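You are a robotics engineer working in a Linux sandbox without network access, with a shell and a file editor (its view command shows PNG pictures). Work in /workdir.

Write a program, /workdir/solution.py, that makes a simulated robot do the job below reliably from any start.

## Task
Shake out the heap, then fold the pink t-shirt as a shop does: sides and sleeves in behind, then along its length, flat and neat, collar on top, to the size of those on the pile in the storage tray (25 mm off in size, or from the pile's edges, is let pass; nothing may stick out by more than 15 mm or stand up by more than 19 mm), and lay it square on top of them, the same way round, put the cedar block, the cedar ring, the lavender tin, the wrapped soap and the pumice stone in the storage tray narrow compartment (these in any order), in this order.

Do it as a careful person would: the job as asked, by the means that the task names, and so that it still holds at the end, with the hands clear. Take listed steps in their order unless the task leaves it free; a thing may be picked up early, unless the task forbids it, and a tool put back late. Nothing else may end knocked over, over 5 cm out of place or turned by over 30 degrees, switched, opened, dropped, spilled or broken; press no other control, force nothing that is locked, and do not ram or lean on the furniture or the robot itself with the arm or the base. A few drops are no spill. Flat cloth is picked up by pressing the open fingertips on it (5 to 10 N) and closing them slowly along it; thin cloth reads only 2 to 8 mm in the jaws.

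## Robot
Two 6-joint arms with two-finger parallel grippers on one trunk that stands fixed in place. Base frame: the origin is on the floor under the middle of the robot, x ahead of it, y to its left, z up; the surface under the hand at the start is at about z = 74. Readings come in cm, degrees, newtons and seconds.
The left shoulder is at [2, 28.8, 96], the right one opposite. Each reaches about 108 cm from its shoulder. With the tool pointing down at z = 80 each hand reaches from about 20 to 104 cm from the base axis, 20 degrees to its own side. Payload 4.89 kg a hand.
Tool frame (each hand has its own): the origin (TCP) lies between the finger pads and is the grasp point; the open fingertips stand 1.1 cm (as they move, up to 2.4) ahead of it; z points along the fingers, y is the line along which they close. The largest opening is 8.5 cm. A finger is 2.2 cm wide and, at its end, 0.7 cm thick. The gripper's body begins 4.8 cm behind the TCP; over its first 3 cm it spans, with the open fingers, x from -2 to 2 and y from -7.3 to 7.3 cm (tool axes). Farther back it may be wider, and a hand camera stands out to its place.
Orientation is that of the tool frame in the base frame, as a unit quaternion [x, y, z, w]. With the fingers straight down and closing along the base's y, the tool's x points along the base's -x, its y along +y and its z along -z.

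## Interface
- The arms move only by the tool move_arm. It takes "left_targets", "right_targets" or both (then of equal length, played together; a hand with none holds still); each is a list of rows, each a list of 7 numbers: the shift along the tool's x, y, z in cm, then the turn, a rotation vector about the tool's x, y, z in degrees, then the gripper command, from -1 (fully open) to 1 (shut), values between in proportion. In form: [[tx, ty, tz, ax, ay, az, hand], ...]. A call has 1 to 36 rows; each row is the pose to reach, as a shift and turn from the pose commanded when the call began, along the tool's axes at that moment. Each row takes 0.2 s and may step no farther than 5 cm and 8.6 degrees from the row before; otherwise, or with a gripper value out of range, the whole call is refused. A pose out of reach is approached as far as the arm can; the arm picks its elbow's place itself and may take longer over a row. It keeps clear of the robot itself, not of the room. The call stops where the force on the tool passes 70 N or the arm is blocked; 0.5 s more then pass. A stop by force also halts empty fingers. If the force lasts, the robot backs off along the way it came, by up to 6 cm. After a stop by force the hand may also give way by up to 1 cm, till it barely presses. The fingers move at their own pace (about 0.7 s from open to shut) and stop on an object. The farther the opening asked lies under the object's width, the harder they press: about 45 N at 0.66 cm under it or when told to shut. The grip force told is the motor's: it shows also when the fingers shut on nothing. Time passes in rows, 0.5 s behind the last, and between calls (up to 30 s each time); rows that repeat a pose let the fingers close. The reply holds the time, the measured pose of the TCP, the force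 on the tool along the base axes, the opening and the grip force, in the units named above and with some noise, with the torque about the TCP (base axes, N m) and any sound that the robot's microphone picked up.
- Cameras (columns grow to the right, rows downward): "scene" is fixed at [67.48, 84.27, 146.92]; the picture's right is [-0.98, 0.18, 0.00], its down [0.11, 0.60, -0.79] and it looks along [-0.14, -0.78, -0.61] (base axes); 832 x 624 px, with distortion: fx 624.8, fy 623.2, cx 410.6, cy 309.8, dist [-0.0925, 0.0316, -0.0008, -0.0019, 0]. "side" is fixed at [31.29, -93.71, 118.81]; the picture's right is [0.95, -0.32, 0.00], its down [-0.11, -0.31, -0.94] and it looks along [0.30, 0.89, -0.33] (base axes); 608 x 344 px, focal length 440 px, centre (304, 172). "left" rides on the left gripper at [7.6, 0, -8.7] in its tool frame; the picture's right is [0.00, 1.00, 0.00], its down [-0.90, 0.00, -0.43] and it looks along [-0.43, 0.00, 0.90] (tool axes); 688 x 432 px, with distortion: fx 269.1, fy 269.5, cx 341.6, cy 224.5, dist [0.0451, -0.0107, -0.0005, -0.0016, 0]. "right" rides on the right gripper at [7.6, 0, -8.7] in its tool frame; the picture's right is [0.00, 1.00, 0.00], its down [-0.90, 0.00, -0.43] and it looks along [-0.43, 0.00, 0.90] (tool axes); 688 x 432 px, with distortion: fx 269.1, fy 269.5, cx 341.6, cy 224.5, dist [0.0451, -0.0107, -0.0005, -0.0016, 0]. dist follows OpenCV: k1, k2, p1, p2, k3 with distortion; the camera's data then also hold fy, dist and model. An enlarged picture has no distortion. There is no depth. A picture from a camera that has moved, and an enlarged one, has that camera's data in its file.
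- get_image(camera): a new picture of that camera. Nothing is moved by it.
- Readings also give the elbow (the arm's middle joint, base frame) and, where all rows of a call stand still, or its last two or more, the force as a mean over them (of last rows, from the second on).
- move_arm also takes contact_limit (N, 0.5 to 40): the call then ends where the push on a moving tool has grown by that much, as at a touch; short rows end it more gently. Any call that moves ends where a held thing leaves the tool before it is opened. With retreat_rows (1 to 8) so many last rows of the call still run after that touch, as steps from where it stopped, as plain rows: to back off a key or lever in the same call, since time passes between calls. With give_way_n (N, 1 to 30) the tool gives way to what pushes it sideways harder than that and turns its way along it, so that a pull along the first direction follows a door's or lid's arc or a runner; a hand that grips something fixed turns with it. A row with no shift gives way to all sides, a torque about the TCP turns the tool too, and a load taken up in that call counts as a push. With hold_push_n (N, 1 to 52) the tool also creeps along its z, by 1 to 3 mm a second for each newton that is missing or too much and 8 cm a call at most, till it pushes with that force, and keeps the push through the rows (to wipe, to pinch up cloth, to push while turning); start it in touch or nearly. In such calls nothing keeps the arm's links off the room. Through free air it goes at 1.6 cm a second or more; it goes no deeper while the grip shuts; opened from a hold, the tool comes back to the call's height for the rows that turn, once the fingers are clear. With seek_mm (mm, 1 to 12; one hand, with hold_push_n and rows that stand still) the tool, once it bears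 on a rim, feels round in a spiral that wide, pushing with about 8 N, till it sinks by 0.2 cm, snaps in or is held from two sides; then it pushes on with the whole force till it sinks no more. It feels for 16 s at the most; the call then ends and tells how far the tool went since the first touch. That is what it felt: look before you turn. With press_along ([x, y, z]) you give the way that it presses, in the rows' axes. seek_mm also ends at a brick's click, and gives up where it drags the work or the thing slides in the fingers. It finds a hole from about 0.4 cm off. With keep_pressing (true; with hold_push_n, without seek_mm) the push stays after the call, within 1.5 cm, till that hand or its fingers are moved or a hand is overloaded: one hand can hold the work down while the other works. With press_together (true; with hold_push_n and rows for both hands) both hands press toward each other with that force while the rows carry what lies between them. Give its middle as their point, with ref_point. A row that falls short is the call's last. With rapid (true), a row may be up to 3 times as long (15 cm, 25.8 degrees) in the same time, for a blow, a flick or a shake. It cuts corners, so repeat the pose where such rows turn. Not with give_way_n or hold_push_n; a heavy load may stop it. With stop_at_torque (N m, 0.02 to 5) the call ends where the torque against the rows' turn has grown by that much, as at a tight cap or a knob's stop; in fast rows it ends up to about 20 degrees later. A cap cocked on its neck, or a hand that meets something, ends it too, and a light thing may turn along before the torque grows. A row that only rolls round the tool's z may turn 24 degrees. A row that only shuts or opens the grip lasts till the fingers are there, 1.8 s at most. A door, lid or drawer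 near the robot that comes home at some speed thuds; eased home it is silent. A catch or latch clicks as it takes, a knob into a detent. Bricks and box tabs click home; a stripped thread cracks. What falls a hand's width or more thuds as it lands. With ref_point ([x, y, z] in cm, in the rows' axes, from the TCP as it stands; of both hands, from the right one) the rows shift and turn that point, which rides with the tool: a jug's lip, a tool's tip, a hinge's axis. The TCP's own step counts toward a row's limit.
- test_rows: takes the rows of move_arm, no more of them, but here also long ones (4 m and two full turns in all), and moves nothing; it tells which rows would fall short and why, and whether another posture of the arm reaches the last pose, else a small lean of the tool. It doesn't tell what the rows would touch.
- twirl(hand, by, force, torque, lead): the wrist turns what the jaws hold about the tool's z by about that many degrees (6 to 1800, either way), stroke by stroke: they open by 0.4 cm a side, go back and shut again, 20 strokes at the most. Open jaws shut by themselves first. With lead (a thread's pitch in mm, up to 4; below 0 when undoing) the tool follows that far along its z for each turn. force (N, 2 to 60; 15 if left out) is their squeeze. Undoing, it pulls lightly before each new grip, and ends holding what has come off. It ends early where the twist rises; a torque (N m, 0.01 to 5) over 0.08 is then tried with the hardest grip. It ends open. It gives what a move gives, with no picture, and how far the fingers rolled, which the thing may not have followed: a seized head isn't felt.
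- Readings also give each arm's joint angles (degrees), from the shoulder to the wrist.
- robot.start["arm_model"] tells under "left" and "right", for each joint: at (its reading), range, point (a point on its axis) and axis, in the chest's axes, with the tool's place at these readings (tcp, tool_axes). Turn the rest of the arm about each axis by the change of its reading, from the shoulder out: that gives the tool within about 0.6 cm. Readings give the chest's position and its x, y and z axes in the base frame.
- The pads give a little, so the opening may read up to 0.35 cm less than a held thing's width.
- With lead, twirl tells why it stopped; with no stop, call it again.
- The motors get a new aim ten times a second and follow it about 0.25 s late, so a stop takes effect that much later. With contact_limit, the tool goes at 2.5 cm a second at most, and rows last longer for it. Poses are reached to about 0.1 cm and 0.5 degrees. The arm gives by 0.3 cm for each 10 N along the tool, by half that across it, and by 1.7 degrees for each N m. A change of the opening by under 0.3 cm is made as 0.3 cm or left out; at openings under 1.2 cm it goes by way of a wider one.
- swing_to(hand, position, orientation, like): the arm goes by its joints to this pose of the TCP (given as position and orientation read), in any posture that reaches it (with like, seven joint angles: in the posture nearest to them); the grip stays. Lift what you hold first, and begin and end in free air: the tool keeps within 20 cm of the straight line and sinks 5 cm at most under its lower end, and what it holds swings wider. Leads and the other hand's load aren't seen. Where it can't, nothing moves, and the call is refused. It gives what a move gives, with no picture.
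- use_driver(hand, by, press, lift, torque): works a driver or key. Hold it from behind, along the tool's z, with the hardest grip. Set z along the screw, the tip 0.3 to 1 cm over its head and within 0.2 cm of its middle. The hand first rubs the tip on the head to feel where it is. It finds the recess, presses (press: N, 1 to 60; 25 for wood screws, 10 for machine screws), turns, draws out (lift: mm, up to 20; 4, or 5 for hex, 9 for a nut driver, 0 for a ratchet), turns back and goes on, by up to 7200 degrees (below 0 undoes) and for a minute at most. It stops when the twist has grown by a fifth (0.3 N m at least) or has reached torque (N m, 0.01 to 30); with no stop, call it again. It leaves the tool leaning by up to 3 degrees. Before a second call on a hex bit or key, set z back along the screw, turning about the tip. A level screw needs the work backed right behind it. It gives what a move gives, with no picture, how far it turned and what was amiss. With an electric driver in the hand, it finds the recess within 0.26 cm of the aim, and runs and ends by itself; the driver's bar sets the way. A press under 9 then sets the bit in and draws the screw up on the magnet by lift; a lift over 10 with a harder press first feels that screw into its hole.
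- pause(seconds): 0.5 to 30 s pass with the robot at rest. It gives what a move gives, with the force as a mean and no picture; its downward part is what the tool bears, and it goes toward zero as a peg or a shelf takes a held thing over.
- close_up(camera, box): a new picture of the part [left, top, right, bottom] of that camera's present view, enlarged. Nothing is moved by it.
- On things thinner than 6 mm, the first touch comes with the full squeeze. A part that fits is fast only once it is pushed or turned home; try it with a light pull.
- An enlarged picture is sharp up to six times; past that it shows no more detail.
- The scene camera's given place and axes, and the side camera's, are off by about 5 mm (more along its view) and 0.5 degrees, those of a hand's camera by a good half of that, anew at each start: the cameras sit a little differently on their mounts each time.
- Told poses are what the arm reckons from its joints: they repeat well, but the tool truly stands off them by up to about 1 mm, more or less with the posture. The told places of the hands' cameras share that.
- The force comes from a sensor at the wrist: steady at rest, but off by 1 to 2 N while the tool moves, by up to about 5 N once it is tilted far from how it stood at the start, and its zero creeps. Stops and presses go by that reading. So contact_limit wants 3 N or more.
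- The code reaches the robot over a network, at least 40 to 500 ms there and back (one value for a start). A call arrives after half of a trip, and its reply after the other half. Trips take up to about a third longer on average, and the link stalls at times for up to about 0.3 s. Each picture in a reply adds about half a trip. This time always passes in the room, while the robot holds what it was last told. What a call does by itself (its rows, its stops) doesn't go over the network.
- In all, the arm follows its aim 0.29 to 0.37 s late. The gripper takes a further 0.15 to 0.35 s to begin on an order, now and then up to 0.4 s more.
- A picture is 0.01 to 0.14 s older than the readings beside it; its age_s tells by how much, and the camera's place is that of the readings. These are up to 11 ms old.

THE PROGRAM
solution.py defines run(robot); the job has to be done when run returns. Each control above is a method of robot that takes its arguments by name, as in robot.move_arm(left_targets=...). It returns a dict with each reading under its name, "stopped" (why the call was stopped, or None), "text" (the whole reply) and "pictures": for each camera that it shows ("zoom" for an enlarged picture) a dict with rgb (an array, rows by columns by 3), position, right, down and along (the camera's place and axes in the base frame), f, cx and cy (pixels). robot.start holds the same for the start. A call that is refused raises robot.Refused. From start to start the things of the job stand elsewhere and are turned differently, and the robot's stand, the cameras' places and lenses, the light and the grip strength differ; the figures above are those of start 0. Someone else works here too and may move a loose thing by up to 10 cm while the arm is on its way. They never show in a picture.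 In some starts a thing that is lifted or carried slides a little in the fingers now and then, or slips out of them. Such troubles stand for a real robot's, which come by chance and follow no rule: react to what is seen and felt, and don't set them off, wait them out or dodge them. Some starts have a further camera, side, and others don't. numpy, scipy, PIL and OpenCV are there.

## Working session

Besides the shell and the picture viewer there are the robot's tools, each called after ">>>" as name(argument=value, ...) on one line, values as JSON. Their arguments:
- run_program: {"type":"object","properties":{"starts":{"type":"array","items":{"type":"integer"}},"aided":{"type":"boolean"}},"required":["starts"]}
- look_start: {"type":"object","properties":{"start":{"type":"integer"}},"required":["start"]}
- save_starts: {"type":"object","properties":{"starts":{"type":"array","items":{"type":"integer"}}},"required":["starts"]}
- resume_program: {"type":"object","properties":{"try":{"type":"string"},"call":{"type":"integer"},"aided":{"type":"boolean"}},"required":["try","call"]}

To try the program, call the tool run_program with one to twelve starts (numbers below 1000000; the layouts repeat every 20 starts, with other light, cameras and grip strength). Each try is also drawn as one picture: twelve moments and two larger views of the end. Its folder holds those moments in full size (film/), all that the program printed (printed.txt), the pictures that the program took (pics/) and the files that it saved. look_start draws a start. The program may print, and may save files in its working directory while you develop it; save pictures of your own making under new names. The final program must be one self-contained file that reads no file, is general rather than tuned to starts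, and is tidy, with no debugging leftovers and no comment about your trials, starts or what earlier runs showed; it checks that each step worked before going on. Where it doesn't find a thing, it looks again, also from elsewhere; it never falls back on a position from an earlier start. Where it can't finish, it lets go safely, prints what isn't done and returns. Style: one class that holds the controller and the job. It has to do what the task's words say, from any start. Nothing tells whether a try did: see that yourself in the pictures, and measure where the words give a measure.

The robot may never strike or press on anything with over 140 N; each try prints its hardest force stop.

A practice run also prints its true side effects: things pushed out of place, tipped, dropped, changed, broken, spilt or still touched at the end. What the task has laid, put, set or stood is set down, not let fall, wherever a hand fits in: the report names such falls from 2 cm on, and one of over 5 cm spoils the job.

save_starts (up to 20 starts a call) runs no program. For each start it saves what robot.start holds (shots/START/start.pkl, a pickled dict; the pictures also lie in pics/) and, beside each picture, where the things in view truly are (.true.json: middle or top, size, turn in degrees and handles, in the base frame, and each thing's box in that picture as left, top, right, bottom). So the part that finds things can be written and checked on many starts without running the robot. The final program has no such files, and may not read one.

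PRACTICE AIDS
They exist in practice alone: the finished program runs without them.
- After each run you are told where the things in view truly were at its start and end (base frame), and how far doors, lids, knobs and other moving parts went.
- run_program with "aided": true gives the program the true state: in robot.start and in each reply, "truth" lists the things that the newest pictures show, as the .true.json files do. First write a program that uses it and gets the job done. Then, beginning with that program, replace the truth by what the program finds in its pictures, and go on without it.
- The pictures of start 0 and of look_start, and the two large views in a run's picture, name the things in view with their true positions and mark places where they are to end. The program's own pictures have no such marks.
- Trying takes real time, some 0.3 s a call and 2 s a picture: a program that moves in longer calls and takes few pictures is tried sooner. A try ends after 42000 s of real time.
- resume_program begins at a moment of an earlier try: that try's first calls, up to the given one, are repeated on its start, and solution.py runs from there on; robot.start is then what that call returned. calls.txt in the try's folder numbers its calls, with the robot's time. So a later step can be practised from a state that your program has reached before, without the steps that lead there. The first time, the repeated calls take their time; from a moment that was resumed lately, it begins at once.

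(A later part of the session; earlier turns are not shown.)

```bash
cd /workdir; sed -n 820,1200p dev/main.py
```

```text
        """Fit a part of the shirt's outline, mirrored where side is -1, whose point anchor lies near guess.

        Gives the place of the shirt as this part tells it (the middle of its hem), and the mean miss."""
        line = (np.array(line) - anchor) * (1, side)
        place, misses = self.fit(mask, points, self.outline(line[::side]), np.array(guess), shift, turn)
        place[:2] = self.to_world(place, np.multiply(anchor, (-1, -side)))
        return place, np.minimum(np.abs(misses), 3).mean()

    def fit_collar(self, mask, points, nape, yaw):
        half, other_half = self.collar_to(12.0)
        return self.fit_part(mask, points, other_half + half, 1, NAPE, (*nape, yaw), 7.5, 16)

    def match_diagonal(self, mask, points):
        """If the shirt lies folded on its diagonal with both shoulders free: its place as they tell it."""
        cloth, line = points[mask], self.collar_to(18.0)[1] + COLLAR + SLEEVE
        fits = [self.fit_part(mask, points, line, side, SHOULDER,
                              (np.percentile(cloth[:, 0], 1), cloth[:, 1].mean(), 135.0 * side), 18, 28)
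                for side in (1, -1)]
        place, miss = min(fits, key=lambda fit: fit[1])
        if miss > 0.68 or mask.sum() / 16 < 1600:
            return None
        return self.fit_collar(mask, points, self.to_world(place, NAPE), place[2])[0]

    def match_flat(self, mask, points):
        """If the shirt lies spread with its hem toward the tray: its place as the collar tells it, and its hem's offset."""
        cloth, line = points[mask], self.collar_to(13.0)[1] + COLLAR + SLEEVE + SIDE_AND_HEM
        top = cloth[cloth[:, 1] > cloth[:, 1].max() - 3].mean(0)
        place, miss = self.fit_part(mask, points, line, -1, NAPE, (*top, 90.0), 9, 16)
        if miss > 1.0 or mask.sum() / 16 < 2400:
            return None
        local = self.to_local(place, cloth)
        along = local[np.abs(local[:, 1] + 13.0) < 0.5, 0]
        place[:2] = self.to_world(place, (along.max() - self.shoulder_line(13.0), 0))
        return place, self.shoulder_line(13.0) - np.ptp(along)

    def far_line(self, mask, points, place, hem, across):
        """The spots on the hem and on the shoulder at this distance from the centre line, on the far side."""
        spots = self.to_world(place, [(hem + 2.6, -across), (self.shoulder_line(across) - 2.6, -across)])
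        return [self.inset(mask, points, spot) for spot in spots]

    def neckline(self, place, picture):
        """How plainly both edges of the deep front neckband show, on the far side."""
        rings = self.grid((-1.2, 3.5), (-1.0, 5.4), 0.1)
        arcs = (rings[..., :1] + (7.7, 6.5)) * np.moveaxis(self.heading(180 + 10 * rings[..., 1]), 0, -1)
        scores = []
        for centre in self.grid((64.9, 68.2), (-1.6, 1.7), 0.4).reshape(-1, 2):
            light = self.tones([picture], self.to_world(place, arcs + centre), TABLE + 0.4)[..., 2]
            sectors = cv2.resize(np.nan_to_num(light), (4, len(light)), interpolation=cv2.INTER_AREA)
            dips = (sectors[:-14] + sectors[14:]) / 2 - sectors[7:-7]
            scores.append(np.sort([*dips[3:8].max(0), *dips[25:31].max(0)])[1])
        return max(scores)

    def shake_out(self):
        """Bring the shirt to lie flat and face up, its hem toward the tray; gives the ends of its far fold line."""
        while self.readings["clock"] < PATIENCE:
            mask, points, pictures = self.view_cloth()
            if flat := self.match_flat(mask, points):
                if self.neckline(flat[0], pictures["left"]) > 0.036:
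                    return self.far_line(mask, points, *flat, (self.size[1] + LOOP) / 2)
                self.pinch_line(*self.far_line(mask, points, *flat, 20.5))
                self.lay_flat()
            elif (place := self.match_diagonal(mask, points)) is not None:
                self.shake_by_shoulders(place, mask, points)
                self.lay_flat(left_yaw=0.0)
            else:
                if mask.sum() / 16 < 800:
                    hand = self.take_lowest(self.grab_heap(points[mask].mean(0)), bunched=True)
                else:
                    hand = self.grab_tip(mask, points)
                self.take_lowest(self.take_lowest(hand))
                self.lay_diagonal()
        raise RuntimeError("the shirt does not come to lie flat")

    # ---------------------------------------------------------------- folding

    def fold_first_side(self, hem, shoulder):
        """Let the shirt hang from its far fold line, and lay it down toward the robot: face down, the flap on top."""
        end, slack = self.near + 9.5, np.linalg.norm(hem - shoulder)

        def at(x, height, lean=0.0, span=slack + 3.2):
            return self.apart(end + x, span, height, lean)

        self.pinch_line(hem, shoulder)
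        self.move({**{hand: self.raised(hand, 22) for hand in SIDE}, "pace": 6.0}, {**at(46, 56, 0, slack), "pace": 6.0},
                  {**at(50, 53), "pace": 2.5}, {"rows": 2})
        self.move({**at(45, 47), "pace": 3.0}, at(38, 35), at(8, 7.5, 20), {**at(3, 3, 20), "pace": 2.0},
                  {**at(0, 1.2, 20), "pace": GENTLE}, at(0, 1.2, 20, slack))
        self.release(SIDE, 3.0)

    def fold_second_side(self, place, mask, points):
        """Carry the far hem corner and the far sleeve over onto the back, to leave a strip as wide as the pile."""
        stations, edges = self.long_edges(place, points[mask])
        slope, offset = np.polyfit(stations, edges[1], 1)
        if np.abs(edges[1] - offset - slope * stations).max() > 2:
            raise RuntimeError("the first side did not fold in cleanly")
        fold = np.array([*self.to_world(place, (0, offset - self.size[1])), place[2] + np.degrees(slope)])
        out, local = self.heading(fold[2] - 90), self.to_local(fold, points[mask])
        hem = local[np.abs(local[:, 1] + 3) < 1, 0].min()
        corner = local[np.abs(local[:, 0] - hem - 2.6) < 0.5, 1].min()
        tip = self.to_world(fold, (hem + SLEEVE[2][0], self.size[1] / 2 - SLEEVE[2][1]))
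        by_sleeve, miss = self.fit_part(mask, points, SLEEVE, -1, SLEEVE[2], (*tip, fold[2]), 6, 16)
        if miss > 1.0 or not 4 < -corner < 15:
            raise RuntimeError("the second side does not lie flat")
        rims = {"left": self.to_world(by_sleeve, (52.0, -33.8)), "right": self.to_world(fold, (hem + 2.4, corner))}
        yaws = {hand: INWARD[hand] + self.bearing(out) for hand in SIDE}
        depth = self.pinch_edge(lambda inside, lean: {
            hand: self.pose(hand, rims[hand] - out * inside, TABLE + 0.1, yaws[hand], -out * lean, level=True)
            for hand in SIDE}, 4.6, 0.28)

        def at(part, rise, lean, pull=0.7):
            """Poses at this part of each hand's own way from the fold line, and this part of it in height."""
            poses = {}
            for hand, rim in rims.items():
                flap = (rim - fold[:2]) @ out - depth
                spot = rim - out * (depth + flap * (1 - part) + LOOP * min(part, 0)) + (0, pull * SIDE[hand])
                poses[hand] = self.pose(hand, spot, TABLE + 1.5 + flap * rise, yaws[hand], out * lean)
            return poses

        self.move({**at(0.7, 0.4, 0), "pace": 2.5}, {**at(0.0, 0.7, 15), "pace": 2.5},
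                  {**at(-0.7, 0.3, 30), "pace": 2.5}, {**at(-1.0, 0.0, 35), "pace": GENTLE}, at(-1.0, 0.0, 35, 0.0))
        self.release(SIDE, 3.0)

    def abreast(self, place, along, half, z, lean=0.0, level=False):
        """Poses side by side, this far along from a place, with the jaws along it and the fingers leaning that way."""
        centre, across = self.to_world(place, (along, 0)), self.heading(place[2] - 90)
        x, y = centre + across * half
        aside = np.clip(0.9 * (-y - 20) + 1.5 * (38 - x) + 0.25 * max(lean * across[1] * -1, 0), 0, 28)
        apart = {"left": (-aside - 12 * across[0], -aside / 3), "right": (0, 0)}  # keeps the arms off each other
        return {hand: self.pose(hand, centre + across * half * SIDE[hand], z, place[2] - 90,
                                lean * self.heading(place[2]) + apart[hand], level) for hand in SIDE}

    def end_of(self, place, cloth, end):
        """The place of the middle of a folded shirt's hem (end -1) or shoulder line (1), and half a grip's span."""
        local = self.to_local(place, cloth) * (end, 1)
        across = local[np.abs(local[:, 0].max() - 9 - local[:, 0]) < 1.5, 1]
        middle, half = (across.min() + across.max()) / 2, np.ptp(across) / 2 - 3.2
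        edge = local[np.abs(np.abs(local[:, 1] - middle) - half) < 0.5, 0].max()
        return np.array([*self.to_world(place, (end * edge, middle)), place[2]]), half

    def measure_folded(self, guess, length):
        """Look at the folded shirt; gives its place, its size, its mask and its grid."""
        mask, points, _ = self.view_cloth()
        place, size = self.measure_fold(guess, points[mask])
        _, edges = self.long_edges(place, points[mask])
        if np.abs(edges[1] - edges[-1] - self.size[1]).max() > 6 or abs(size[0] - length) > 6:
            raise RuntimeError("the shirt did not fold to the pile's size")
        return place, size, mask, points

    def fold_hem(self, strip, size, mask, points):
        """Draw the strip to where both hands reach its collar end, and carry its hem over onto the shoulders."""
        hem, half = self.end_of(strip, points[mask], -1)
        top, _ = self.end_of(strip, points[mask], 1)
        top[:2] = self.to_world(top, (size[0] / 2 - self.to_local(strip, top)[0], 0))
        nape = self.to_world(top, (NAPE[0] - COLLAR[2][0], 0))
        before = self.to_world(self.fit_collar(mask, points, nape, strip[2])[0], NAPE)
        depth = self.pinch_edge(lambda inside, lean: self.abreast(hem, inside, half, TABLE + 0.2, lean, True), 5.0, 0.45)
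        flap = size[0] - self.size[0] - depth
        drag = max(top[1] - max(self.near + 9.0, self.tray_edge + self.size[0] + 3.5), 0.0)
        crease = np.array([*self.to_world(hem, (depth + flap - drag, 0)), strip[2]])
        half += 0.4
        self.move({**self.abreast(crease, drag - flap + 2.5, half, TABLE + 9), "pace": 2.5},
                  {**self.abreast(crease, 2.5 - flap, half, TABLE + 9), "pace": 3.0},
                  {**self.abreast(crease, -0.6 * flap, half, TABLE + 0.7 * flap), "pace": 3.0},
                  {**self.abreast(crease, -0.1 * flap, half, TABLE + 0.85 * flap), "pace": 3.0},
                  {**self.abreast(crease, 0.35 * flap, half, TABLE + 0.65 * flap), "pace": 3.0}, {"rows": 2})
        mask, points = self.cloth_in([self.photo("right")])
        after = before - drag * self.heading(strip[2])
        if mask is not None:
            collar, miss = self.fit_collar(mask, points, after, strip[2])
            after = self.to_world(collar, NAPE) if miss < 0.45 else after
        top[:2] += after - before
        end = flap - self.size[0] - 1.5 * LOOP
        lean = np.interp(top[1] - self.near, (9, 14), (-25, -15))
        self.move({**self.abreast(top, end - 7, half, TABLE + 8, lean + 5), "pace": 3.0},
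                  {**self.abreast(top, end - 2, half, TABLE + 3.5, lean), "pace": 2.0},
                  {**self.abreast(top, end, half, TABLE + 2.0, lean), "pace": GENTLE})
        self.release(SIDE, 3.0)

    def lay_on_pile(self, bundle, size, mask, points):
        """Pick the folded shirt up by its shoulders and hem, and lay it on the pile face up, its fold first."""
        edge, half = self.end_of(bundle, points[mask], 1)
        self.travel(**self.abreast(edge, -5, half, TABLE + 18))
        depth = self.pinch_edge(lambda inside, lean: self.abreast(edge, -inside, half, TABLE + 0.4, -lean, True), 8.0, 0.8)
        hang = self.to_local(bundle, edge)[0] - depth + size[0] / 2
        start = np.array([*self.to_world(edge, (-depth - 0.8 * hang, 0)), edge[2]])
        end = np.array([*self.to_world(self.pile, (-size[0] / 2, 0)), self.wrap(self.pile[2] + 180, 360, edge[2])])
        high, half = PILE_TOP + hang + 4, half + 0.3
        legs = [{**self.abreast(start, 0.6 * hang, half, TABLE + 0.4 * hang), "pace": 2.5},
                {**self.abreast(start, 0, half, high), "pace": 3.5}]
        for part in np.sin(np.linspace(0, np.pi / 2, 19)[1:]) ** 2:
            legs.append({**self.abreast(start + (end - start) * part, 0, half, high), "pace": 2 * SWIFT})
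        self.move(*legs, {"rows": 3})
        legs = [{**self.abreast(end, 0, half, PILE_TOP + hang + 1), "pace": 2.0}]
        for part in np.linspace(0, 1, 15)[1:]:
            z = PILE_TOP + hang + 1 - (hang - 1) * part
            legs.append(self.abreast(end, -hang * part, half, z, 25 * part))
        self.move(*legs)
        self.let_down(end, size[0], half)

    def let_down(self, end, length, half):
        self.release(SIDE, 4.0)
        self.smooth_collar(end, length, half)

    def smooth_collar(self, end, length, half, height=1.6, lean=-30):
        """Stroke along both shoulders with shut fingers, to roll out what the grip has curled back."""
        self.move({**self.abreast(end, 15 - length, half, PILE_TOP + 8, lean), "open": dict.fromkeys(SIDE, SHUT)},
                  {**self.abreast(end, 14 - length, half, PILE_TOP + height, lean), "pace": 2.0},
                  {**self.abreast(end, -length - 1, half, PILE_TOP + height, lean), "pace": GENTLE},
                  self.abreast(end, -length - 1, half, PILE_TOP + 12, lean))

    def leave_pile(self):
        self.move({"left": self.pose("left", (48, self.middle - 20), TABLE + 25, self.now("left")[3]), "pace": SWIFT},
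                  {"left": self.rest("left"), "pace": SWIFT})

    def fold(self, hem, shoulder):
        """Fold the flat shirt, sides first; gives its place, its size, its mask and its grid."""
        place = np.array([self.near + 21, self.middle, 90.0])
        self.fold_first_side(hem, shoulder)
        self.fold_second_side(place, *self.view_cloth()[:2])
        self.fold_hem(*self.measure_folded(place, COLLAR[2][0] + 1))
        return self.measure_folded(place, self.size[0])

    def do_shirt(self):
        while self.readings["clock"] < PATIENCE:
            try:
                folded = self.fold(*self.shake_out())
                self.find_tray()
                self.lay_on_pile(*folded)
                self.leave_pile()
                return True
            except RuntimeError as trouble:
                print("folding the shirt:", trouble)
                self.let_go()
        return False

    # ---------------------------------------------------------------- the small things

    @property
    def compartment(self):
        return np.array([*self.to_world(self.tray, (0, COMPARTMENT_OFFSET)), self.tray[2]])

    def spot_thing(self, name, picture, centre, reach):
        """The place of a thing within reach of centre, its yaw along its length, and the level that it stands on."""
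        look, length, width, height = THINGS[name]
        cell = 0.12
        points = self.grid(centre[0] + np.array([-reach, reach]), centre[1] + np.array([-reach, reach]), cell)
        tones = self.tones([picture], points, BOARD_TOP + height)
        likeness = self.likeness(tones, look) * (points[..., 0] > self.near + 1) * (points[..., 0] < self.far)
        window = self.grid((-40, 41), (-40, 41), 1) * cell

        def match(yaw):
            local = np.abs(self.to_local(np.array([0, 0, yaw]), window))
            beyond = (local - (length / 2, width / 2)).max(-1)
            if length == width:
                beyond = np.linalg.norm(local, axis=-1) - length / 2
            top = np.clip(0.5 - beyond / cell, 0, 1) * (beyond > -RING_WALL if "ring" in name else 1)
            rest = np.clip(0.5 - (beyond - 0.8) / cell, 0, 1) - top
            scores = cv2.filter2D(likeness, -1, top / top.sum() - rest / rest.sum(), borderType=cv2.BORDER_CONSTANT)
            return scores.max(), *points[np.unravel_index(scores.argmax(), scores.shape)], yaw

        best = match(0.0)
        if length != width:
            best = max(map(match, max(map(match, range(0, 180, 12)))[3] + np.arange(-7.5, 8, 1.5)))
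        if best[0] < 0.55:
            return None
        place = np.array(best[1:])
        around = self.within(place, (length, width), points, 1.5) & ~self.within(place, (length, width), points, 0.5)
        return place, BOARD_TOP if self.coloured(tones, "slate")[around].mean() > 0.3 else TABLE

    def look_at_thing(self, name, centre, height):
        self.travel(right=self.camera_over("right", centre, height, back=9.5))
        return self.spot_thing(name, self.photo("right"), centre, height - 15)

    def find_thing(self, name):
        """Search for a thing from above, then look at it closely."""
        beyond = self.to_world(self.tray, (TRAY_SIZE[0] / 2 + 10, 0))
        for centre in (beyond + [0, 4], beyond + [0, 22], beyond - [0, 16], self.compartment[:2], self.tray[:2]):
            seen = self.look_at_thing(name, centre, 38)
            seen = seen and self.look_at_thing(name, seen[0][:2], 24)
            if seen:
                return seen
        raise RuntimeError(f"the {name} is not found")

    def stowed(self, place):
        return self.within(self.compartment, COMPARTMENT_SIZE, place[:2], -1.2)

    def carry_thing(self, name, place, foot, slot, by_sides):
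        """Take a thing by its ends or its sides, and set it down lengthwise in the compartment."""
        _, length, width, _ = THINGS[name]
        span, lengthwise = width if by_sides else length, self.compartment[2] + (0 if by_sides else 90)
        yaw = lengthwise if length == width else self.wrap(place[2] + (0 if by_sides else 90), 180, 45)
        depth = 0.5 - self.drawn_in(span)

        def at(xy, height, angle=lengthwise):
            return {"right": self.pose("right", xy, height + depth, angle, level=True)}

        self.move({**at(place, foot + 5, yaw), "open": {"right": span + 1.8}, "pace": SWIFT}, {})
        self.move({**at(place, foot, yaw), "pace": 0.5}, contact_limit=8)
        self.move({"open": {"right": span - 0.45}}, {"rows": 2})
        if self.width("right") < span - 0.41 or self.readings["right_grip_force"] < 5:
            raise RuntimeError("the fingers did not get hold of it")
        clear = TRAY_RIM + 1.8
        entry = self.to_world(self.compartment, (COMPARTMENT_SIZE[0] / 2 + 7, 0))
        goal = self.to_world(self.compartment, (slot, 0))
        self.move({**at(place, clear, yaw), "pace": GENTLE}, {**at(entry, clear), "pace": 3.5},
                  {**at(goal, clear), "pace": 3.5}, {})
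        if self.readings["right_grip_force"] < 5:
            raise RuntimeError("it has slipped out of the fingers")
        self.move({**at(goal, TRAY_FLOOR + 1.0), "pace": 0.5}, {**at(goal, TRAY_FLOOR - 0.1), "pace": 0.15},
                  contact_limit=5, may_stop=True)
        self.move({"open": {"right": span + 0.7}}, {**at(goal, clear + 3), "pace": GENTLE})

    def stow(self, name, slot, by_sides=False):
        """One try at putting a thing in its slot; tells whether it is then seen in the compartment."""
        try:
            place, foot = self.find_thing(name)
            if self.stowed(place):
                return True
            self.carry_thing(name, place, foot, slot, by_sides)
            seen = self.look_at_thing(name, self.to_world(self.compartment, (slot, 0)), 26)
            return bool(seen) and self.stowed(seen[0])
        except RuntimeError as trouble:
            print(f"putting the {name} away:", trouble)
            self.move({"open": {"right": min(self.opening["right"] + 1.0, OPEN)}},
                      {"right": self.raised("right", 8), "pace": GENTLE}, may_stop=True)
            return False

    def do_things(self):
        """Give each thing a slot of its own in the compartment; gives the things that are not in it."""
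        self.find_tray()
        lengths = np.array([thing[1] for thing in THINGS.values()])
        gap = (COMPARTMENT_SIZE[0] - lengths.sum()) / (len(THINGS) + 1)
        slots = dict(zip(THINGS, np.cumsum(lengths + gap) - lengths / 2 - COMPARTMENT_SIZE[0] / 2))
        missing = list(THINGS)
        for by_sides in (False, False, True, False, True):
            missing = [name for name in missing if not self.stow(name, slots[name], by_sides)]
        return missing

    # ---------------------------------------------------------------- the job

    def run(self):
        self.survey()
        self.clear_tub()
        self.do_shirt()
        self.do_things()
        self.travel(right=self.rest("right"))
        if self.tub_home is not None:
            self.move_tub(self.tub_home)
        self.travel(left=self.rest("left"))


def run(robot):
    ShirtJob(robot).run()
```

```bash
cd /workdir; cat dev/wrap.py; cat dev/x7.py; cat dev/mock.py; cat dev/ed.py; cat dev/lg.sh
```

```text
# ======================================================================= development only
import time, json, traceback, builtins
_log = open("log.txt", "w")
_T0 = time.time()


def print(*a):
    builtins.print(*a, file=_log, flush=True)


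def fmt(v):
        if "rgb" in v:
            return "pic"
        return "{" + " ".join(f"{k}:{fmt(x)}" for k, x in v.items() if k not in ("rgb", "tones")) [:200] + "}"
    if isinstance(v, (list, tuple)):
        return "(" + " ".join(map(fmt, v)) + ")"
    if isinstance(v, np.ndarray):
        return "[" + " ".join(f"{x:.1f}" for x in v.ravel()) + "]" if v.size < 10 and v.dtype.kind in 'fi' else f"<{v.shape}>"
    if isinstance(v, (float, np.floating)):
        return f"{v:.3f}" if abs(v) < 0.3 else f"{v:.1f}"
    return str(v)


STARTS = np.array([[54.5, 13.38, 108.55], [61.09, 15.64, 110.04], [55.78, 5.69, 103.56], [57.25, 19.49, 106.69], [62.82, 15.59, 102.21], [54.45, 13.5, 106.48], [52.14, 20.66, 108.48], [55.82, 4.96, 106.48], [55.04, 10.57, 108.28], [55.0, 11.04, 104.44], [53.74, 16.17, 108.2], [55.04, 10.64, 108.45], [55.9, 4.27, 102.39], [55.35, 8.63, 102.94], [54.61, 12.3, 102.64], [56.49, 21.81, 109.39], [63.46, 25.85, 111.45], [55.75, 5.6, 106.07], [59.71, 21.68, 111.01], [56.08, 0.16, 107.53]])


class Dev(ShirtJob):
    def __init__(self, robot):
        super().__init__(robot)
        self.layout = int(np.linalg.norm(STARTS - robot.start["left_position"], axis=1).argmin())
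        self.mock = robot.start.get("mock")
        self.calls = 0
        self.T = None

    def send(self, tracks, options):
        out = super().send(tracks, options)
        self.calls += 1
        L = self.readings
        print(f"   {time.time()-_T0:.0f}s c{L['clock']:.1f} #{self.robot.n if self.mock else self.calls} n{len(next(iter(tracks.values())))} {fmt(options) if options else ''} {(out or '')[:70]}",
              *[f"| {h[0]} {fmt(self.now(h))} e{np.linalg.norm(self.now(h)[:3]-tracks[h][-1][:3]):.1f} F{fmt(np.array(L[h+'_wrist_force']))} w{L[h+'_gripper_width']} g{L[h+'_grip_force']:.0f}" for h in tracks],
              [l for l in L.get("text", "").split("\n") if "ound" in l] or "")
        self.note(L)
        return out

    def note(self, L):
        for t in L.get("truth") or []:
            if t["name"] == "pink t-shirt" and t != self.T:
                self.T = t
                print("        T", fmt([np.array(p) for p in t["own_corners"] + [t["neck"]]]), {k: v for k, v in t.items() if k not in ("own_corners", "neck", "name", "box", "corners")})

    def photo(self, hand):
        L = self.robot.get_image(camera=hand)
        self.calls += 1
        self.note(L)
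        self.things = {t["name"]: t for t in L.get("truth") or []}
        print(f"   photo #{self.calls} {hand}")
        return dict(self.develop(L["pictures"][hand]), shut=hand in self.holding)

    def zoom(self, hand, place, size, z):
        picture = self.photo(hand)
        u, v, _ = self.project(picture, self.to_world(place, self.corners(size)), z)
        box = [int(max(u.min(), 0)), int(max(v.min(), 0)), int(min(u.max(), 687)), int(min(v.max(), 431))]
        self.robot.close_up(camera=hand, box=box)
        self.calls += 1

    def snap(self, *cams):
        for c in cams:
            if not self.mock:
                try:
                    self.note(self.robot.get_image(camera=c))
                    self.calls += 1
                    if c in SIDE:
                        print(f"   photo #{self.calls} snap")
                except Exception:
                    pass

    def mock_flat(self, s=-1):
        c = self.robot.c
        c.x = np.c_[max(self.near + 5, 26) + 21 + s * -c.uv[:, 0], self.middle + s * (c.uv[:, 1] - 33), 74.3 + 0 * c.uv[:, 0]]
        c.v[:] = 0

    def check(self, name):
        pass


def traced(name):
    inner = getattr(Dev, name)
    static = isinstance(ShirtJob.__dict__.get(name), staticmethod)

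    def outer(self, *a, **k):
        if name != "fit_part":
            print(f"> {name}", fmt(a), fmt(k) if k else "")
        self.check(name)
        out = inner(*a, **k) if static else inner(self, *a, **k)
        if out is not None:
            print(f"< {name}", fmt(out), fmt(self.tub) if name == "read_tub" else "")
        if name.startswith("match_"):
            print("   area", a[0].sum() / 16)
        return out
    setattr(Dev, name, outer)


for _n in """survey find_tray find_tub read_tub move_tub view_cloth pinch release let_go grab_heap heap_top take_lowest stretch lay_diagonal lay_flat
 match_diagonal match_flat neckline grab_tip smooth_collar shake_by_shoulders pinch_line pinch_tip fold_first_side fold_second_side fit_part end_of measure_folded fold_hem measure_fold lay_on_pile spot_thing carry_thing stow""".split():
    if hasattr(Dev, _n):
        traced(_n)


def run(robot):
    job = Job(robot)
    try:
        job.run()
    except Exception as e:
        print(traceback.format_exc())
        builtins.print("EXC", repr(e)[:150])
    builtins.print(f"clock {job.readings['clock']:.0f} real {time.time()-_T0:.0f}")



class Enough(Exception):
    pass


class Job(Dev):
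    filming = False
    flips = 0

    def check(self, name):
        if not self.mock and name in ("take_lowest", "lay_flat") and time.time() - _T0 > (6000 if name == "take_lowest" else 8200):
            raise Enough(name)

    def grab_heap(self, *a):
        hand = super().grab_heap(*a)
        if self.mock:
            self.robot.c.pin[hand] = tuple(v[:1] for v in self.robot.c.pin[hand])
        return hand

    def lay_diagonal(self):
        super().lay_diagonal()
        if self.mock:
            self.mock_flat(1)

    def lay_flat(self, *a, **k):
        super().lay_flat(*a, **k)
        if self.mock:
            self.mock_flat(1)

    def neckline(self, *a):
        self.flips += 1
        out = super().neckline(*a)
        return float(self.flips > 1) if self.mock else out

    def move(self, *legs, **k):
        out = super().move(*legs, **k)
        if self.holding and self.filming:
            self.snap("scene")
        return out

    def view_cloth(self):
        out = super().view_cloth()
        self.snap("scene")
        return out

    def measure_folded(self, guess, length):
        mask, points, _ = self.view_cloth()
        place, size = self.measure_fold(guess, points[mask])
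        _, edges = self.long_edges(place, points[mask])
        print("   widths", np.round(edges[1] - edges[-1], 1)[::2])
        if abs(size[0] - length) > 6 and not self.mock:
            raise RuntimeError("length")
        return place, size, mask, points

    def look(self, end):
        self.snap("left", "right", "scene", "side")

    def let_down(self, end, length, half):
        key = (int(round((self.near - 3) / 5) * 5 + 3), int(round(self.left_edge / 5) * 5))
        kind = {(18, 60): 0, (28, 65): 1, (28, 50): 2, (23, 45): 3, (23, 65): 0, (28, 60): 1}.get(key, 0)
        print("   variant", kind)
        if kind == 1:
            self.holding.clear()
            self.move({**self.abreast(end, 9.5 - length, half, PILE_TOP + 2.0, -10), "open": dict.fromkeys(SIDE, 6.0), "rows": 4},
                      {**self.abreast(end, 9.5 - length, half, PILE_TOP + 1.0, -15), "pace": 0.5},
                      {**self.abreast(end, -length - 3, half, PILE_TOP + 1.0, -15), "pace": GENTLE},
                      self.abreast(end, -length - 3, half, PILE_TOP + 12, -15))
        else:
            self.release(SIDE, 4.0)
            self.look(end)
            self.smooth_collar(end, length, half - (2 if kind == 3 else 0), {0: 1.7, 2: 2.3, 3: 1.5}[kind])
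        self.look(end)
        self.smooth_collar(end, length, half + 0.7, 1.3, -10)
        self.look(end)

    def stereo(self, xy, size, z):
        for dy in (-5, 5):
            self.travel(right=self.camera_over("right", xy[:2] + [0, dy], 52, back=9.5))
            self.zoom("right", xy, size, z)

    def run(self):
        self.survey()
        print(self.near, self.far, self.left_edge, fmt(self.pile), fmt(self.pile_size), fmt(self.tray))
        self.clear_tub()
        self.filming = True
        builtins.print("shirt", self.do_shirt())
        self.filming = False
        self.stereo(self.pile, (44, 36), PILE_TOP + 2)
        self.snap("scene", "side")
        if not self.mock:
            builtins.print("missing", self.do_things())
        self.travel(right=self.rest("right"))
        self.move_tub(self.tub_home)
        self.travel(left=self.rest("left"))
import sys,pickle,os,numpy as np,cv2
from scipy.spatial.transform import Rotation as Rot
from scipy.spatial import Delaunay
from scipy.sparse import csr_matrix,csgraph
sys.path.insert(0,'/workdir/dev')
from kin import ik,gap
from truth import truth
from vis import project
HALF=[(23.5,0),(23.8,39.7),(28.8,38.3),(36,50.3),(28.4,57.3),(21,61.4),(9.3,65.1),(7.5,66.7),(4,65.4),(0,65.1)]
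TABLE=[(23,55),(18,60),(28,50),(28,60),(28,50),(23,55),(28,60),(23,45),(28,50),(28,60),(23,55),(23,60),(28,50),(23,50),(23,65),(28,65),(23,65),(23,55),(28,60),(23,45)]
class Cloth:
    def __init__(s,c,rng):
        O=np.array(HALF+[(-x,y) for x,y in HALF[-2::-1]],float); P=[]
        for a,b in zip(O,np.roll(O,-1,0)):
            n=max(1,round(np.linalg.norm(b-a)/3)); P+=[a+(b-a)*i/n for i in range(n)]
        Of=O.astype('f4')
        P+=[(x+1.5*(j%2),y) for j,y in enumerate(np.arange(0,75,2.6)) for x in np.arange(-45,45,3) if cv2.pointPolygonTest(Of,(float(x+1.5*(j%2)),float(y)),True)>1.6]
        s.uv=U=np.array(P,float); T=Delaunay(U).simplices
        s.T=T=np.array([t for t in T if cv2.pointPolygonTest(Of,tuple(map(float,U[t].mean(0))),True)>.2])
        E={}
        for t in T:
            for i in range(3): E.setdefault(tuple(sorted((t[i],t[(i+1)%3]))),[]).append(t[(i+2)%3])
        e=np.array(list(E)); bnd=np.array([v for v in E.values() if len(v)==2]); s.E=np.vstack([e,bnd]); s.k=np.r_[np.ones(len(e)),np.full(len(bnd),.02)]
        s.L=np.linalg.norm(U[s.E[:,0]]-U[s.E[:,1]],axis=1); n=len(U); m=len(s.E)
        s.A=csr_matrix((np.r_[np.ones(m),-np.ones(m)],(np.r_[np.arange(m),np.arange(m)],s.E.T.ravel())),(m,n)); s.At=s.A.T.tocsr()
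        D=np.linalg.norm(U[:,None]-U[None],axis=2); s.G=csgraph.shortest_path(csr_matrix(np.where(D<8,D,0)))
        s.own=[np.argmin(np.linalg.norm(U-q,axis=1)) for q in[(-24,0),(24,0),(-HALF[3][0],HALF[3][1]),HALF[3],HALF[-1]]]
        X=U-U.mean(0)
        for i in range(7):
            a=rng.uniform(0,6.3); d=np.array([np.cos(a),np.sin(a)]); t=X@d; k=np.quantile(t,.65); X=X-2*np.maximum(t-k,0)[:,None]*d
        s.x=np.c_[X-X.mean(0)+c[:2],74.3+rng.uniform(0,2,n)]; s.v=np.zeros((n,3)); s.pin={}; s.lay=rng.uniform(0,.05,n)
    def step(s,poses,dt,box):
        if not s.pin and np.abs(s.v).max()<1: return
        s.v[:,2]-=981*dt; s.v*=1-2.0*dt; y=s.x+s.v*dt
        tg=[(i,poses[h][0]+o@poses[h][1].T) for h,(i,o) in s.pin.items()]
        for i,t in tg:
            d=y-t[0]; r=np.linalg.norm(d,axis=1)+1e-9; y-=d*(np.maximum(r-s.G[i[0]]-1,0)/r)[:,None]
        on=(s.x[:,0]>box[0])&(s.x[:,1]<box[1])&(s.x[:,2]>73)
        for it in range(10):
            d=s.A@y; r=np.sqrt((d*d).sum(1))+1e-9; y-=s.At@(d*(s.k*(1-s.L/r)*.25)[:,None])
            for i,t in tg: y[i]=t
        pen=np.where(on,np.maximum(np.where((np.abs(y[:,:2]-s.pile)<[18,14]).all(1),78.6,74.3)-y[:,2],0),0); y[:,2]+=pen
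        m=y[:,:2]-s.x[:,:2]; r=np.linalg.norm(m,axis=1)+1e-9; y[:,:2]-=m*np.minimum(1,.8*pen/r)[:,None]
        s.v=(y-s.x)/dt; s.x=y
def rect(c,size,yaw,z):
    a=np.radians(yaw); u=np.array([np.cos(a),np.sin(a)]); v=np.array([-u[1],u[0]])
    return np.array([[*(np.array(c[:2])+u*i*size[0]/2+v*j*size[1]/2),z] for i,j in((1,1),(1,-1),(-1,-1),(-1,1))])
class Robot:
    class Refused(Exception): pass
    def __init__(s,i,seed=0,out='/tmp/mock'):
        s.mock=True
        s.d=pickle.load(open(f'/workdir/shots/{i}/start.pkl','rb')); s.T=truth(i); s.t=0; s.out=out; os.makedirs(out,exist_ok=True); s.n=0
        s.P={h:(np.array(s.d[h+'_position']),Rot.from_quat(s.d[h+'_orientation']).as_matrix()) for h in('left','right')}; s.g={'left':-1,'right':-1}
        c=np.array(s.T['pink t-shirt']['centre']); s.c=Cloth(c,np.random.default_rng(seed+i))
        s.x0,s.y1=TABLE[i]; s.c.pile=np.array(s.T['folded pink t-shirt77']['centre'][:2]); t=s.T.get('clothes tub',dict(centre=[s.x0+40,s.y1-20],yaw=0)); s.tub=np.array([*t['centre'][:2],t['yaw']],float); s.tubhold=None
        s.start=dict(s.d); s.start['mock']=True; s.start['truth']=s.truth(); s.warn=set(); s.frames=[]
    def truth(s):
        t=dict(s.T['pink t-shirt']); x=s.c.x; t.update(centre=x.mean(0).round(1).tolist(),own_corners=x[s.c.own[:4]].round(1).tolist(),neck=x[s.c.own[4]].round(1).tolist(),top_z=round(x[:,2].max(),1))
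        return [t]+[v for k,v in s.T.items() if k!='pink t-shirt']
    def read(s,stopped=None):
        r={'clock':s.t,'stopped':stopped,'text':'','pictures':{},'truth':s.truth()}
        F={h:np.zeros(3) for h in s.P}
        if len(s.c.pin)==2:
            d=s.P['left'][0]-s.P['right'][0]; n=np.linalg.norm(d); f=max(0,n-s.c.G[np.ix_(s.c.pin['left'][0],s.c.pin['right'][0])].min())*1.5
            F['left']=-d/n*f; F['right']=d/n*f
        for h,(p,R) in s.P.items():
            q=ik(h,p,R)[0]
            r.update({h+'_position':p.round(2).tolist(),h+'_orientation':Rot.from_matrix(R).as_quat().tolist(),h+'_wrist_force':F[h].round(1).tolist(),h+'_torque':[0,0,0],h+'_gripper_width':round(max((1-s.g[h])*4.25,.5*(h in s.c.pin or (h=='left' and bool(s.tubhold)))),2),h+'_grip_force':40*(s.g[h]>.9),h+'_joint angles':[0]*7 if q is None else [*q[:2],0,*q[2:]]})
        return r
    def move_arm(s,left_targets=None,right_targets=None,rapid=False,hold_push_n=None,contact_limit=None,**kw):
        tr={h:np.array(v,float) for h,v in(('left',left_targets),('right',right_targets)) if v is not None}; s.n+=1
        N={len(v) for v in tr.values()}; assert len(N)==1; N=N.pop(); assert 1<=N<=36
        P0=dict(s.P); k=3 if rapid else 1; seq={}
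        for h,v in tr.items():
            assert v.shape[1]==7 and np.isfinite(v).all() and abs(v[:,6]).max()<=1
            w=np.vstack([np.zeros(7),v]); Rs=Rot.from_rotvec(w[:,3:6],degrees=True)
            assert np.linalg.norm(np.diff(w[:,:3],axis=0),axis=1).max()<=5*k,'step'
            assert np.degrees((Rs[:-1].inv()*Rs[1:]).magnitude()).max()<=8.6*k,'turn'
            seq[h]=[(P0[h][0]+P0[h][1]@a[:3],P0[h][1]@r) for a,r in zip(w,Rs.as_matrix())]
            if hold_push_n: seq[h]=[(p+R[:,2]*max(0,p[2]+2.5*R[2,2]-74),R) for p,R in seq[h]]
        for i in range(N+2):
            j=min(i,N-1)
            for f in np.arange(1,21)/20:
                if i<N:
                    for h in tr: s.P[h]=(seq[h][j][0]*(1-f)+seq[h][j+1][0]*f,seq[h][j+1][1])
                s.c.step(s.P,.01,(s.x0,s.y1))
            for h in tr:
                g=tr[h][j,6]
                if g>.9>=s.g[h]:
                    o=(s.c.x-s.P[h][0])@s.P[h][1]; d=np.linalg.norm(o-[0,0,2],axis=1); idx=np.argsort(d)[:max(2,(d<2.0).sum())]
                    if not hold_push_n and h=='left' and 9<np.linalg.norm(s.P[h][0][:2]-s.tub[:2])<13.5 and s.P[h][0][2]<83:
                        s.tubhold=(s.P[h][0].copy(),s.P[h][1].copy(),s.tub.copy())
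                    elif d[idx[0]]<3.5 or (s.P[h][0][2]<90 and np.hypot(*o[idx[0],:2])<3.5 and not hold_push_n): s.c.pin[h]=(idx,o[idx]*[1,0,0]+[0,0,1.5])
                if g<.7:
                    s.c.pin.pop(h,None)
                    if h=='left': s.tubhold=None
                if s.tubhold and h=='left':
                    p0,R0,t0=s.tubhold; dR=s.P[h][1]@R0.T; a=np.arctan2(dR[1,0],dR[0,0]); v=t0[:2]-p0[:2]
                    s.tub=np.array([*(s.P[h][0][:2]+[v[0]*np.cos(a)-v[1]*np.sin(a),v[0]*np.sin(a)+v[1]*np.cos(a)]),t0[2]+np.degrees(a)])
                s.g[h]=g
            if contact_limit and len(s.c.pin)==2 and np.linalg.norm(s.read()['left_wrist_force'])>contact_limit: s.t+=i*.2+.5; return s.read('contact')
            S={h:ik(h,*s.P[h]) for h in s.P}
            w=[f'{h} {S[h][2]} at {s.P[h][0].round()}' for h in S if S[h][2]]
            if all(v[1] is not None for v in S.values()):
                g=gap(S['left'][1],S['right'][1])
                if g<3: w.append(f'arms gap {g:.1f}')
                for h in S:
                    if S[h][1][:,0].max()>s.x0+77: w.append(f'{h} wall')
            for x in w:
                key=(s.n,x[:9])
                if key not in s.warn: s.warn.add(key); print(f'   !! call {s.n} row {i}:',x)
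        s.t+=N*.2+.5+4*bool(hold_push_n)
        s.frames.append(s.render(dict(position=np.array([0,25,190.]),right=np.array([0,-1.,0]),down=np.array([-.866,0,-.5]),along=np.array([.5,0,-.866]),f=200,cx=160,cy=130),(240,320),True))
        return s.read()
    def face_up(s):
        X=s.c.x[s.c.T]; U=s.c.uv[s.c.T]; n=np.cross(X[:,1]-X[:,0],X[:,2]-X[:,0])[:,2]; a=U[:,1]-U[:,0]; b=U[:,2]-U[:,0]; m=a[:,0]*b[:,1]-a[:,1]*b[:,0]
        return (n*m).sum()>0
    def pause(s,seconds):
        for i in range(int(seconds*100)): s.c.step(s.P,.01,(s.x0,s.y1))
        s.t+=seconds; return s.read()
    def render(s,c,shape,arms=False):
        im=np.full((*shape,3),(190,185,205),'u1'); T=s.T
        def poly(Q,col,fine=8):
            Q=np.vstack([np.linspace(a,b,fine,endpoint=False) for a,b in zip(Q,np.roll(Q,-1,0))]); u,v=project(c,Q); k=u>-9e3
            if k.sum()>2: cv2.fillPoly(im,[(np.c_[u,v][k]*16).astype('i4')],col,shift=4)
        poly(rect((s.x0+40,s.y1-70),(80,140),0,74),(190,150,105),60)
        t=T['storage tray']; poly(rect(t['centre'],t['size'],t['yaw'],77),(200,195,188))
        t=T['folded pink t-shirt77']; poly(rect(t['centre'],t['size'],t['yaw'],78.4),(185,115,132))
        for z in np.arange(74,83.1,.5): poly(rect(s.tub,(23.2,29),s.tub[2],z),(205,200,190))
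        u,v=project(c,s.c.x); Q=np.c_[u,v][s.c.T]; X=s.c.x[s.c.T]; n=np.cross(X[:,1]-X[:,0],X[:,2]-X[:,0]); n/=np.linalg.norm(n,axis=1)[:,None]+1e-9
        for i in np.argsort(-np.linalg.norm(X.mean(1)-c['position'],axis=1)):
            if Q[i].min()>-9e3:
                k=(.7+.3*abs(n[i,2]))*(1 if n[i]@c['along']<0 else .88); cv2.fillConvexPoly(im,(Q[i]*16).astype('i4'),(200*k,130*k,148*k),shift=4)
        if arms:
            for h in s.P:
                p=ik(h,*s.P[h])[1]
                if p is not None: u,v=project(c,p); cv2.polylines(im,[np.c_[u,v].astype('i4')],False,(0,0,0),2)
            cv2.putText(im,f'{s.n} {s.t:.0f}s',(3,14),0,.5,(0,0,0),1)
        return im
    def cam(s,camera):
        c=dict(s.d['pictures'][camera])
        if camera in s.P:
            p,R=s.P[camera]; c.update(position=p+R@[7.6,0,-8.7],right=R[:,1],down=R@[-.9027,0,-.4303],along=R@[-.4303,0,.9027])
        return c
    def get_image(s,camera):
        c=s.cam(camera); c['rgb']=s.render(c,c['rgb'].shape[:2]); s.t+=.2
        if camera in s.P:
            cv2.fillPoly(c['rgb'],[np.array([[0,380],[150,330],[215,270],[240,272],[235,330],[190,432],[0,432]]),np.array([[688,380],[535,330],[470,270],[442,272],[447,330],[495,432],[688,432]])],(30,30,30))
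        cv2.imwrite(f'{s.out}/{s.n:03}_{camera}.png',c['rgb'][:,:,::-1]); return {'pictures':{camera:c},'stopped':None}
    def close_up(s,camera,box):
        c=s.cam(camera); H,W=c['rgb'].shape[:2]; k=min(W/(box[2]-box[0]),W/(box[3]-box[1])); c.pop('dist',None); c.pop('fy',None)
        c.update(f=c['f']*k,cx=(c['cx']-box[0])*k,cy=(c['cy']-box[1])*k); c['rgb']=s.render(c,(int((box[3]-box[1])*k),int((box[2]-box[0])*k))); s.t+=.2
        return {'pictures':{'zoom':c},'stopped':None}
if __name__=='__main__':
    import runpy,shutil,traceback
    from vis import tile,save
    out=f'/tmp/mock{sys.argv[1]}'; shutil.rmtree(out,ignore_errors=True)
    r=Robot(int(sys.argv[1]),int(sys.argv[2]) if len(sys.argv)>2 else 0,out); os.chdir(out)
    try: runpy.run_path('/workdir/solution.py')['run'](r)
    except Exception: traceback.print_exc()
    print('time',r.t); save('/workdir/dev/o.png',tile(r.frames[-48:],8,240)); pickle.dump(r.frames,open('frames.pkl','wb'))
def edit(path):
    class E:
        def __init__(e): e.s=open(path).read()
        def between(e,a,b,new):
            i=e.s.index(a); j=e.s.index(b,i); e.s=e.s[:i]+new+e.s[j:]
        def rep(e,a,b):
            assert e.s.count(a)==1,(e.s.count(a),a); e.s=e.s.replace(a,b)
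        def save(e): open(path,'w').write(e.s)
    return E()
#!/bin/bash
# lg.sh RUNDIR [from-pattern]: compact log
awk -v p="${2:-.}" 'f||$0~p{f=1;print}' $1/log.txt | grep -v "photo #\|^< view_cloth\|^> view_cloth\|File \|~~\|\^\^" | awk '/^        T/{t=$0;next}{if(t)print t;t="";print}END{if(t)print t}' | sed -E "s/ +/ /g; s/\{'centre': [^]]*\], //; s/'//g; s/ e0\.[0-4]//g" | cut -c1-230
```

```bash
cd /workdir; ls; ls runs | tail -40; ls runs/015_start42 runs/015_start42/pics | grep -v json | tr '\n' ' '; cat dev/show.py; nproc
```

```text
dev
pics
runs
shots
solution.py
start0
006_start16
006_start27
006_start33
006_start4
006_start48
006_start9
007_start0
007_start1
007_start16
007_start19
007_start2
007_start9
008_start0
008_start1
008_start15
008_start2
008_start7
008_start9
009_start0
009_start1
009_start15
009_start2
009_start7
009_start9
010_start7
011_start7
012_start7
013_start7
014_start21
014_start22
014_start29
014_start35
014_start36
014_start39
015_start41
015_start42
015_start49
015_start55
015_start56
015_start59
runs/015_start42: calls.txt film film.png log.txt pics printed.txt solution.py  runs/015_start42/pics: 000_left.png 000_right.png 000_scene.png 000_side.png 002_left.png 003_right.png 006_left.png 007_right.png 009_right.png 011_left.png 014_left.png 025_left.png 027_left.png 028_right.png 029_scene.png 031_right.png 033_right.png 037_scene.png 040_scene.png 041_left.png 043_scene.png 046_scene.png 048_scene.png 050_scene.png 052_scene.png 054_scene.png 055_right.png 057_scene.png 060_scene.png 063_scene.png 065_scene.png 067_scene.png 069_scene.png 070_left.png 072_scene.png 075_scene.png 077_scene.png 079_scene.png 081_scene.png 084_scene.png 087_left.png 088_right.png 089_scene.png 096_scene.png 098_scene.png 100_scene.png 101_right.png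 103_scene.png 105_scene.png 107_scene.png 109_scene.png 111_scene.png 113_scene.png 116_left.png 117_right.png 118_scene.png 124_scene.png 126_scene.png 128_scene.png 131_left.png 132_right.png 133_scene.png 139_scene.png 141_scene.png 144_left.png 145_right.png 146_scene.png 152_scene.png 155_left.png 156_right.png 157_scene.png 163_scene.png 165_scene.png 167_scene.png 169_scene.png 170_right.png 172_scene.png 175_left.png 176_right.png 177_scene.png 179_right.png 185_scene.png 187_scene.png 189_scene.png 191_scene.png 193_scene.png 195_scene.png 197_scene.png 199_scene.png 201_left.png 202_right.png 203_scene.png 204_side.png 206_left.png 207_right.png 208_scene.png 209_side.png 211_left.png 212_right.png 213_scene.png 214_side.png 217_right.png 218_zoom.png 220_right.png 221_zoom.png 222_scene.png 223_side.png 225_right.png 227_right.png 229_right.png 234_right.png 236_right.png 245_right.png 247_right.png 256_right.png 258_right.png 260_right.png 269_right.png 271_right.png 273_right.png 278_right.png 281_right.png 289_right.png 291_right.png 294_right.png 296_right.png 298_right.png 306_right.png 309_left.png 318_left.png """python3 dev/show.py COLS WIDTH pic[:l,t,r,b] ... -> dev/o.png"""
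import sys
from PIL import Image, ImageDraw
c,w=int(sys.argv[1]),int(sys.argv[2]); ims=[]
for a in sys.argv[3:]:
    p,*b=a.split(':'); i=Image.open(p).convert('RGB')
    if b: i=i.crop(tuple(map(int,b[0].split(','))))
    i=i.resize((w,round(i.size[1]*w/i.size[0])),Image.LANCZOS); ImageDraw.Draw(i).text((3,3),p.split('/')[-3][4:]+' '+p.split('/')[-1][:-4],fill=(0,255,0)); ims.append(i)
h=max(i.size[1] for i in ims); o=Image.new('RGB',(c*w,h*((len(ims)+c-1)//c)))
for k,i in enumerate(ims): o.paste(i,(k%c*w,k//c*h))
o.save('/workdir/dev/o.png')
2
```

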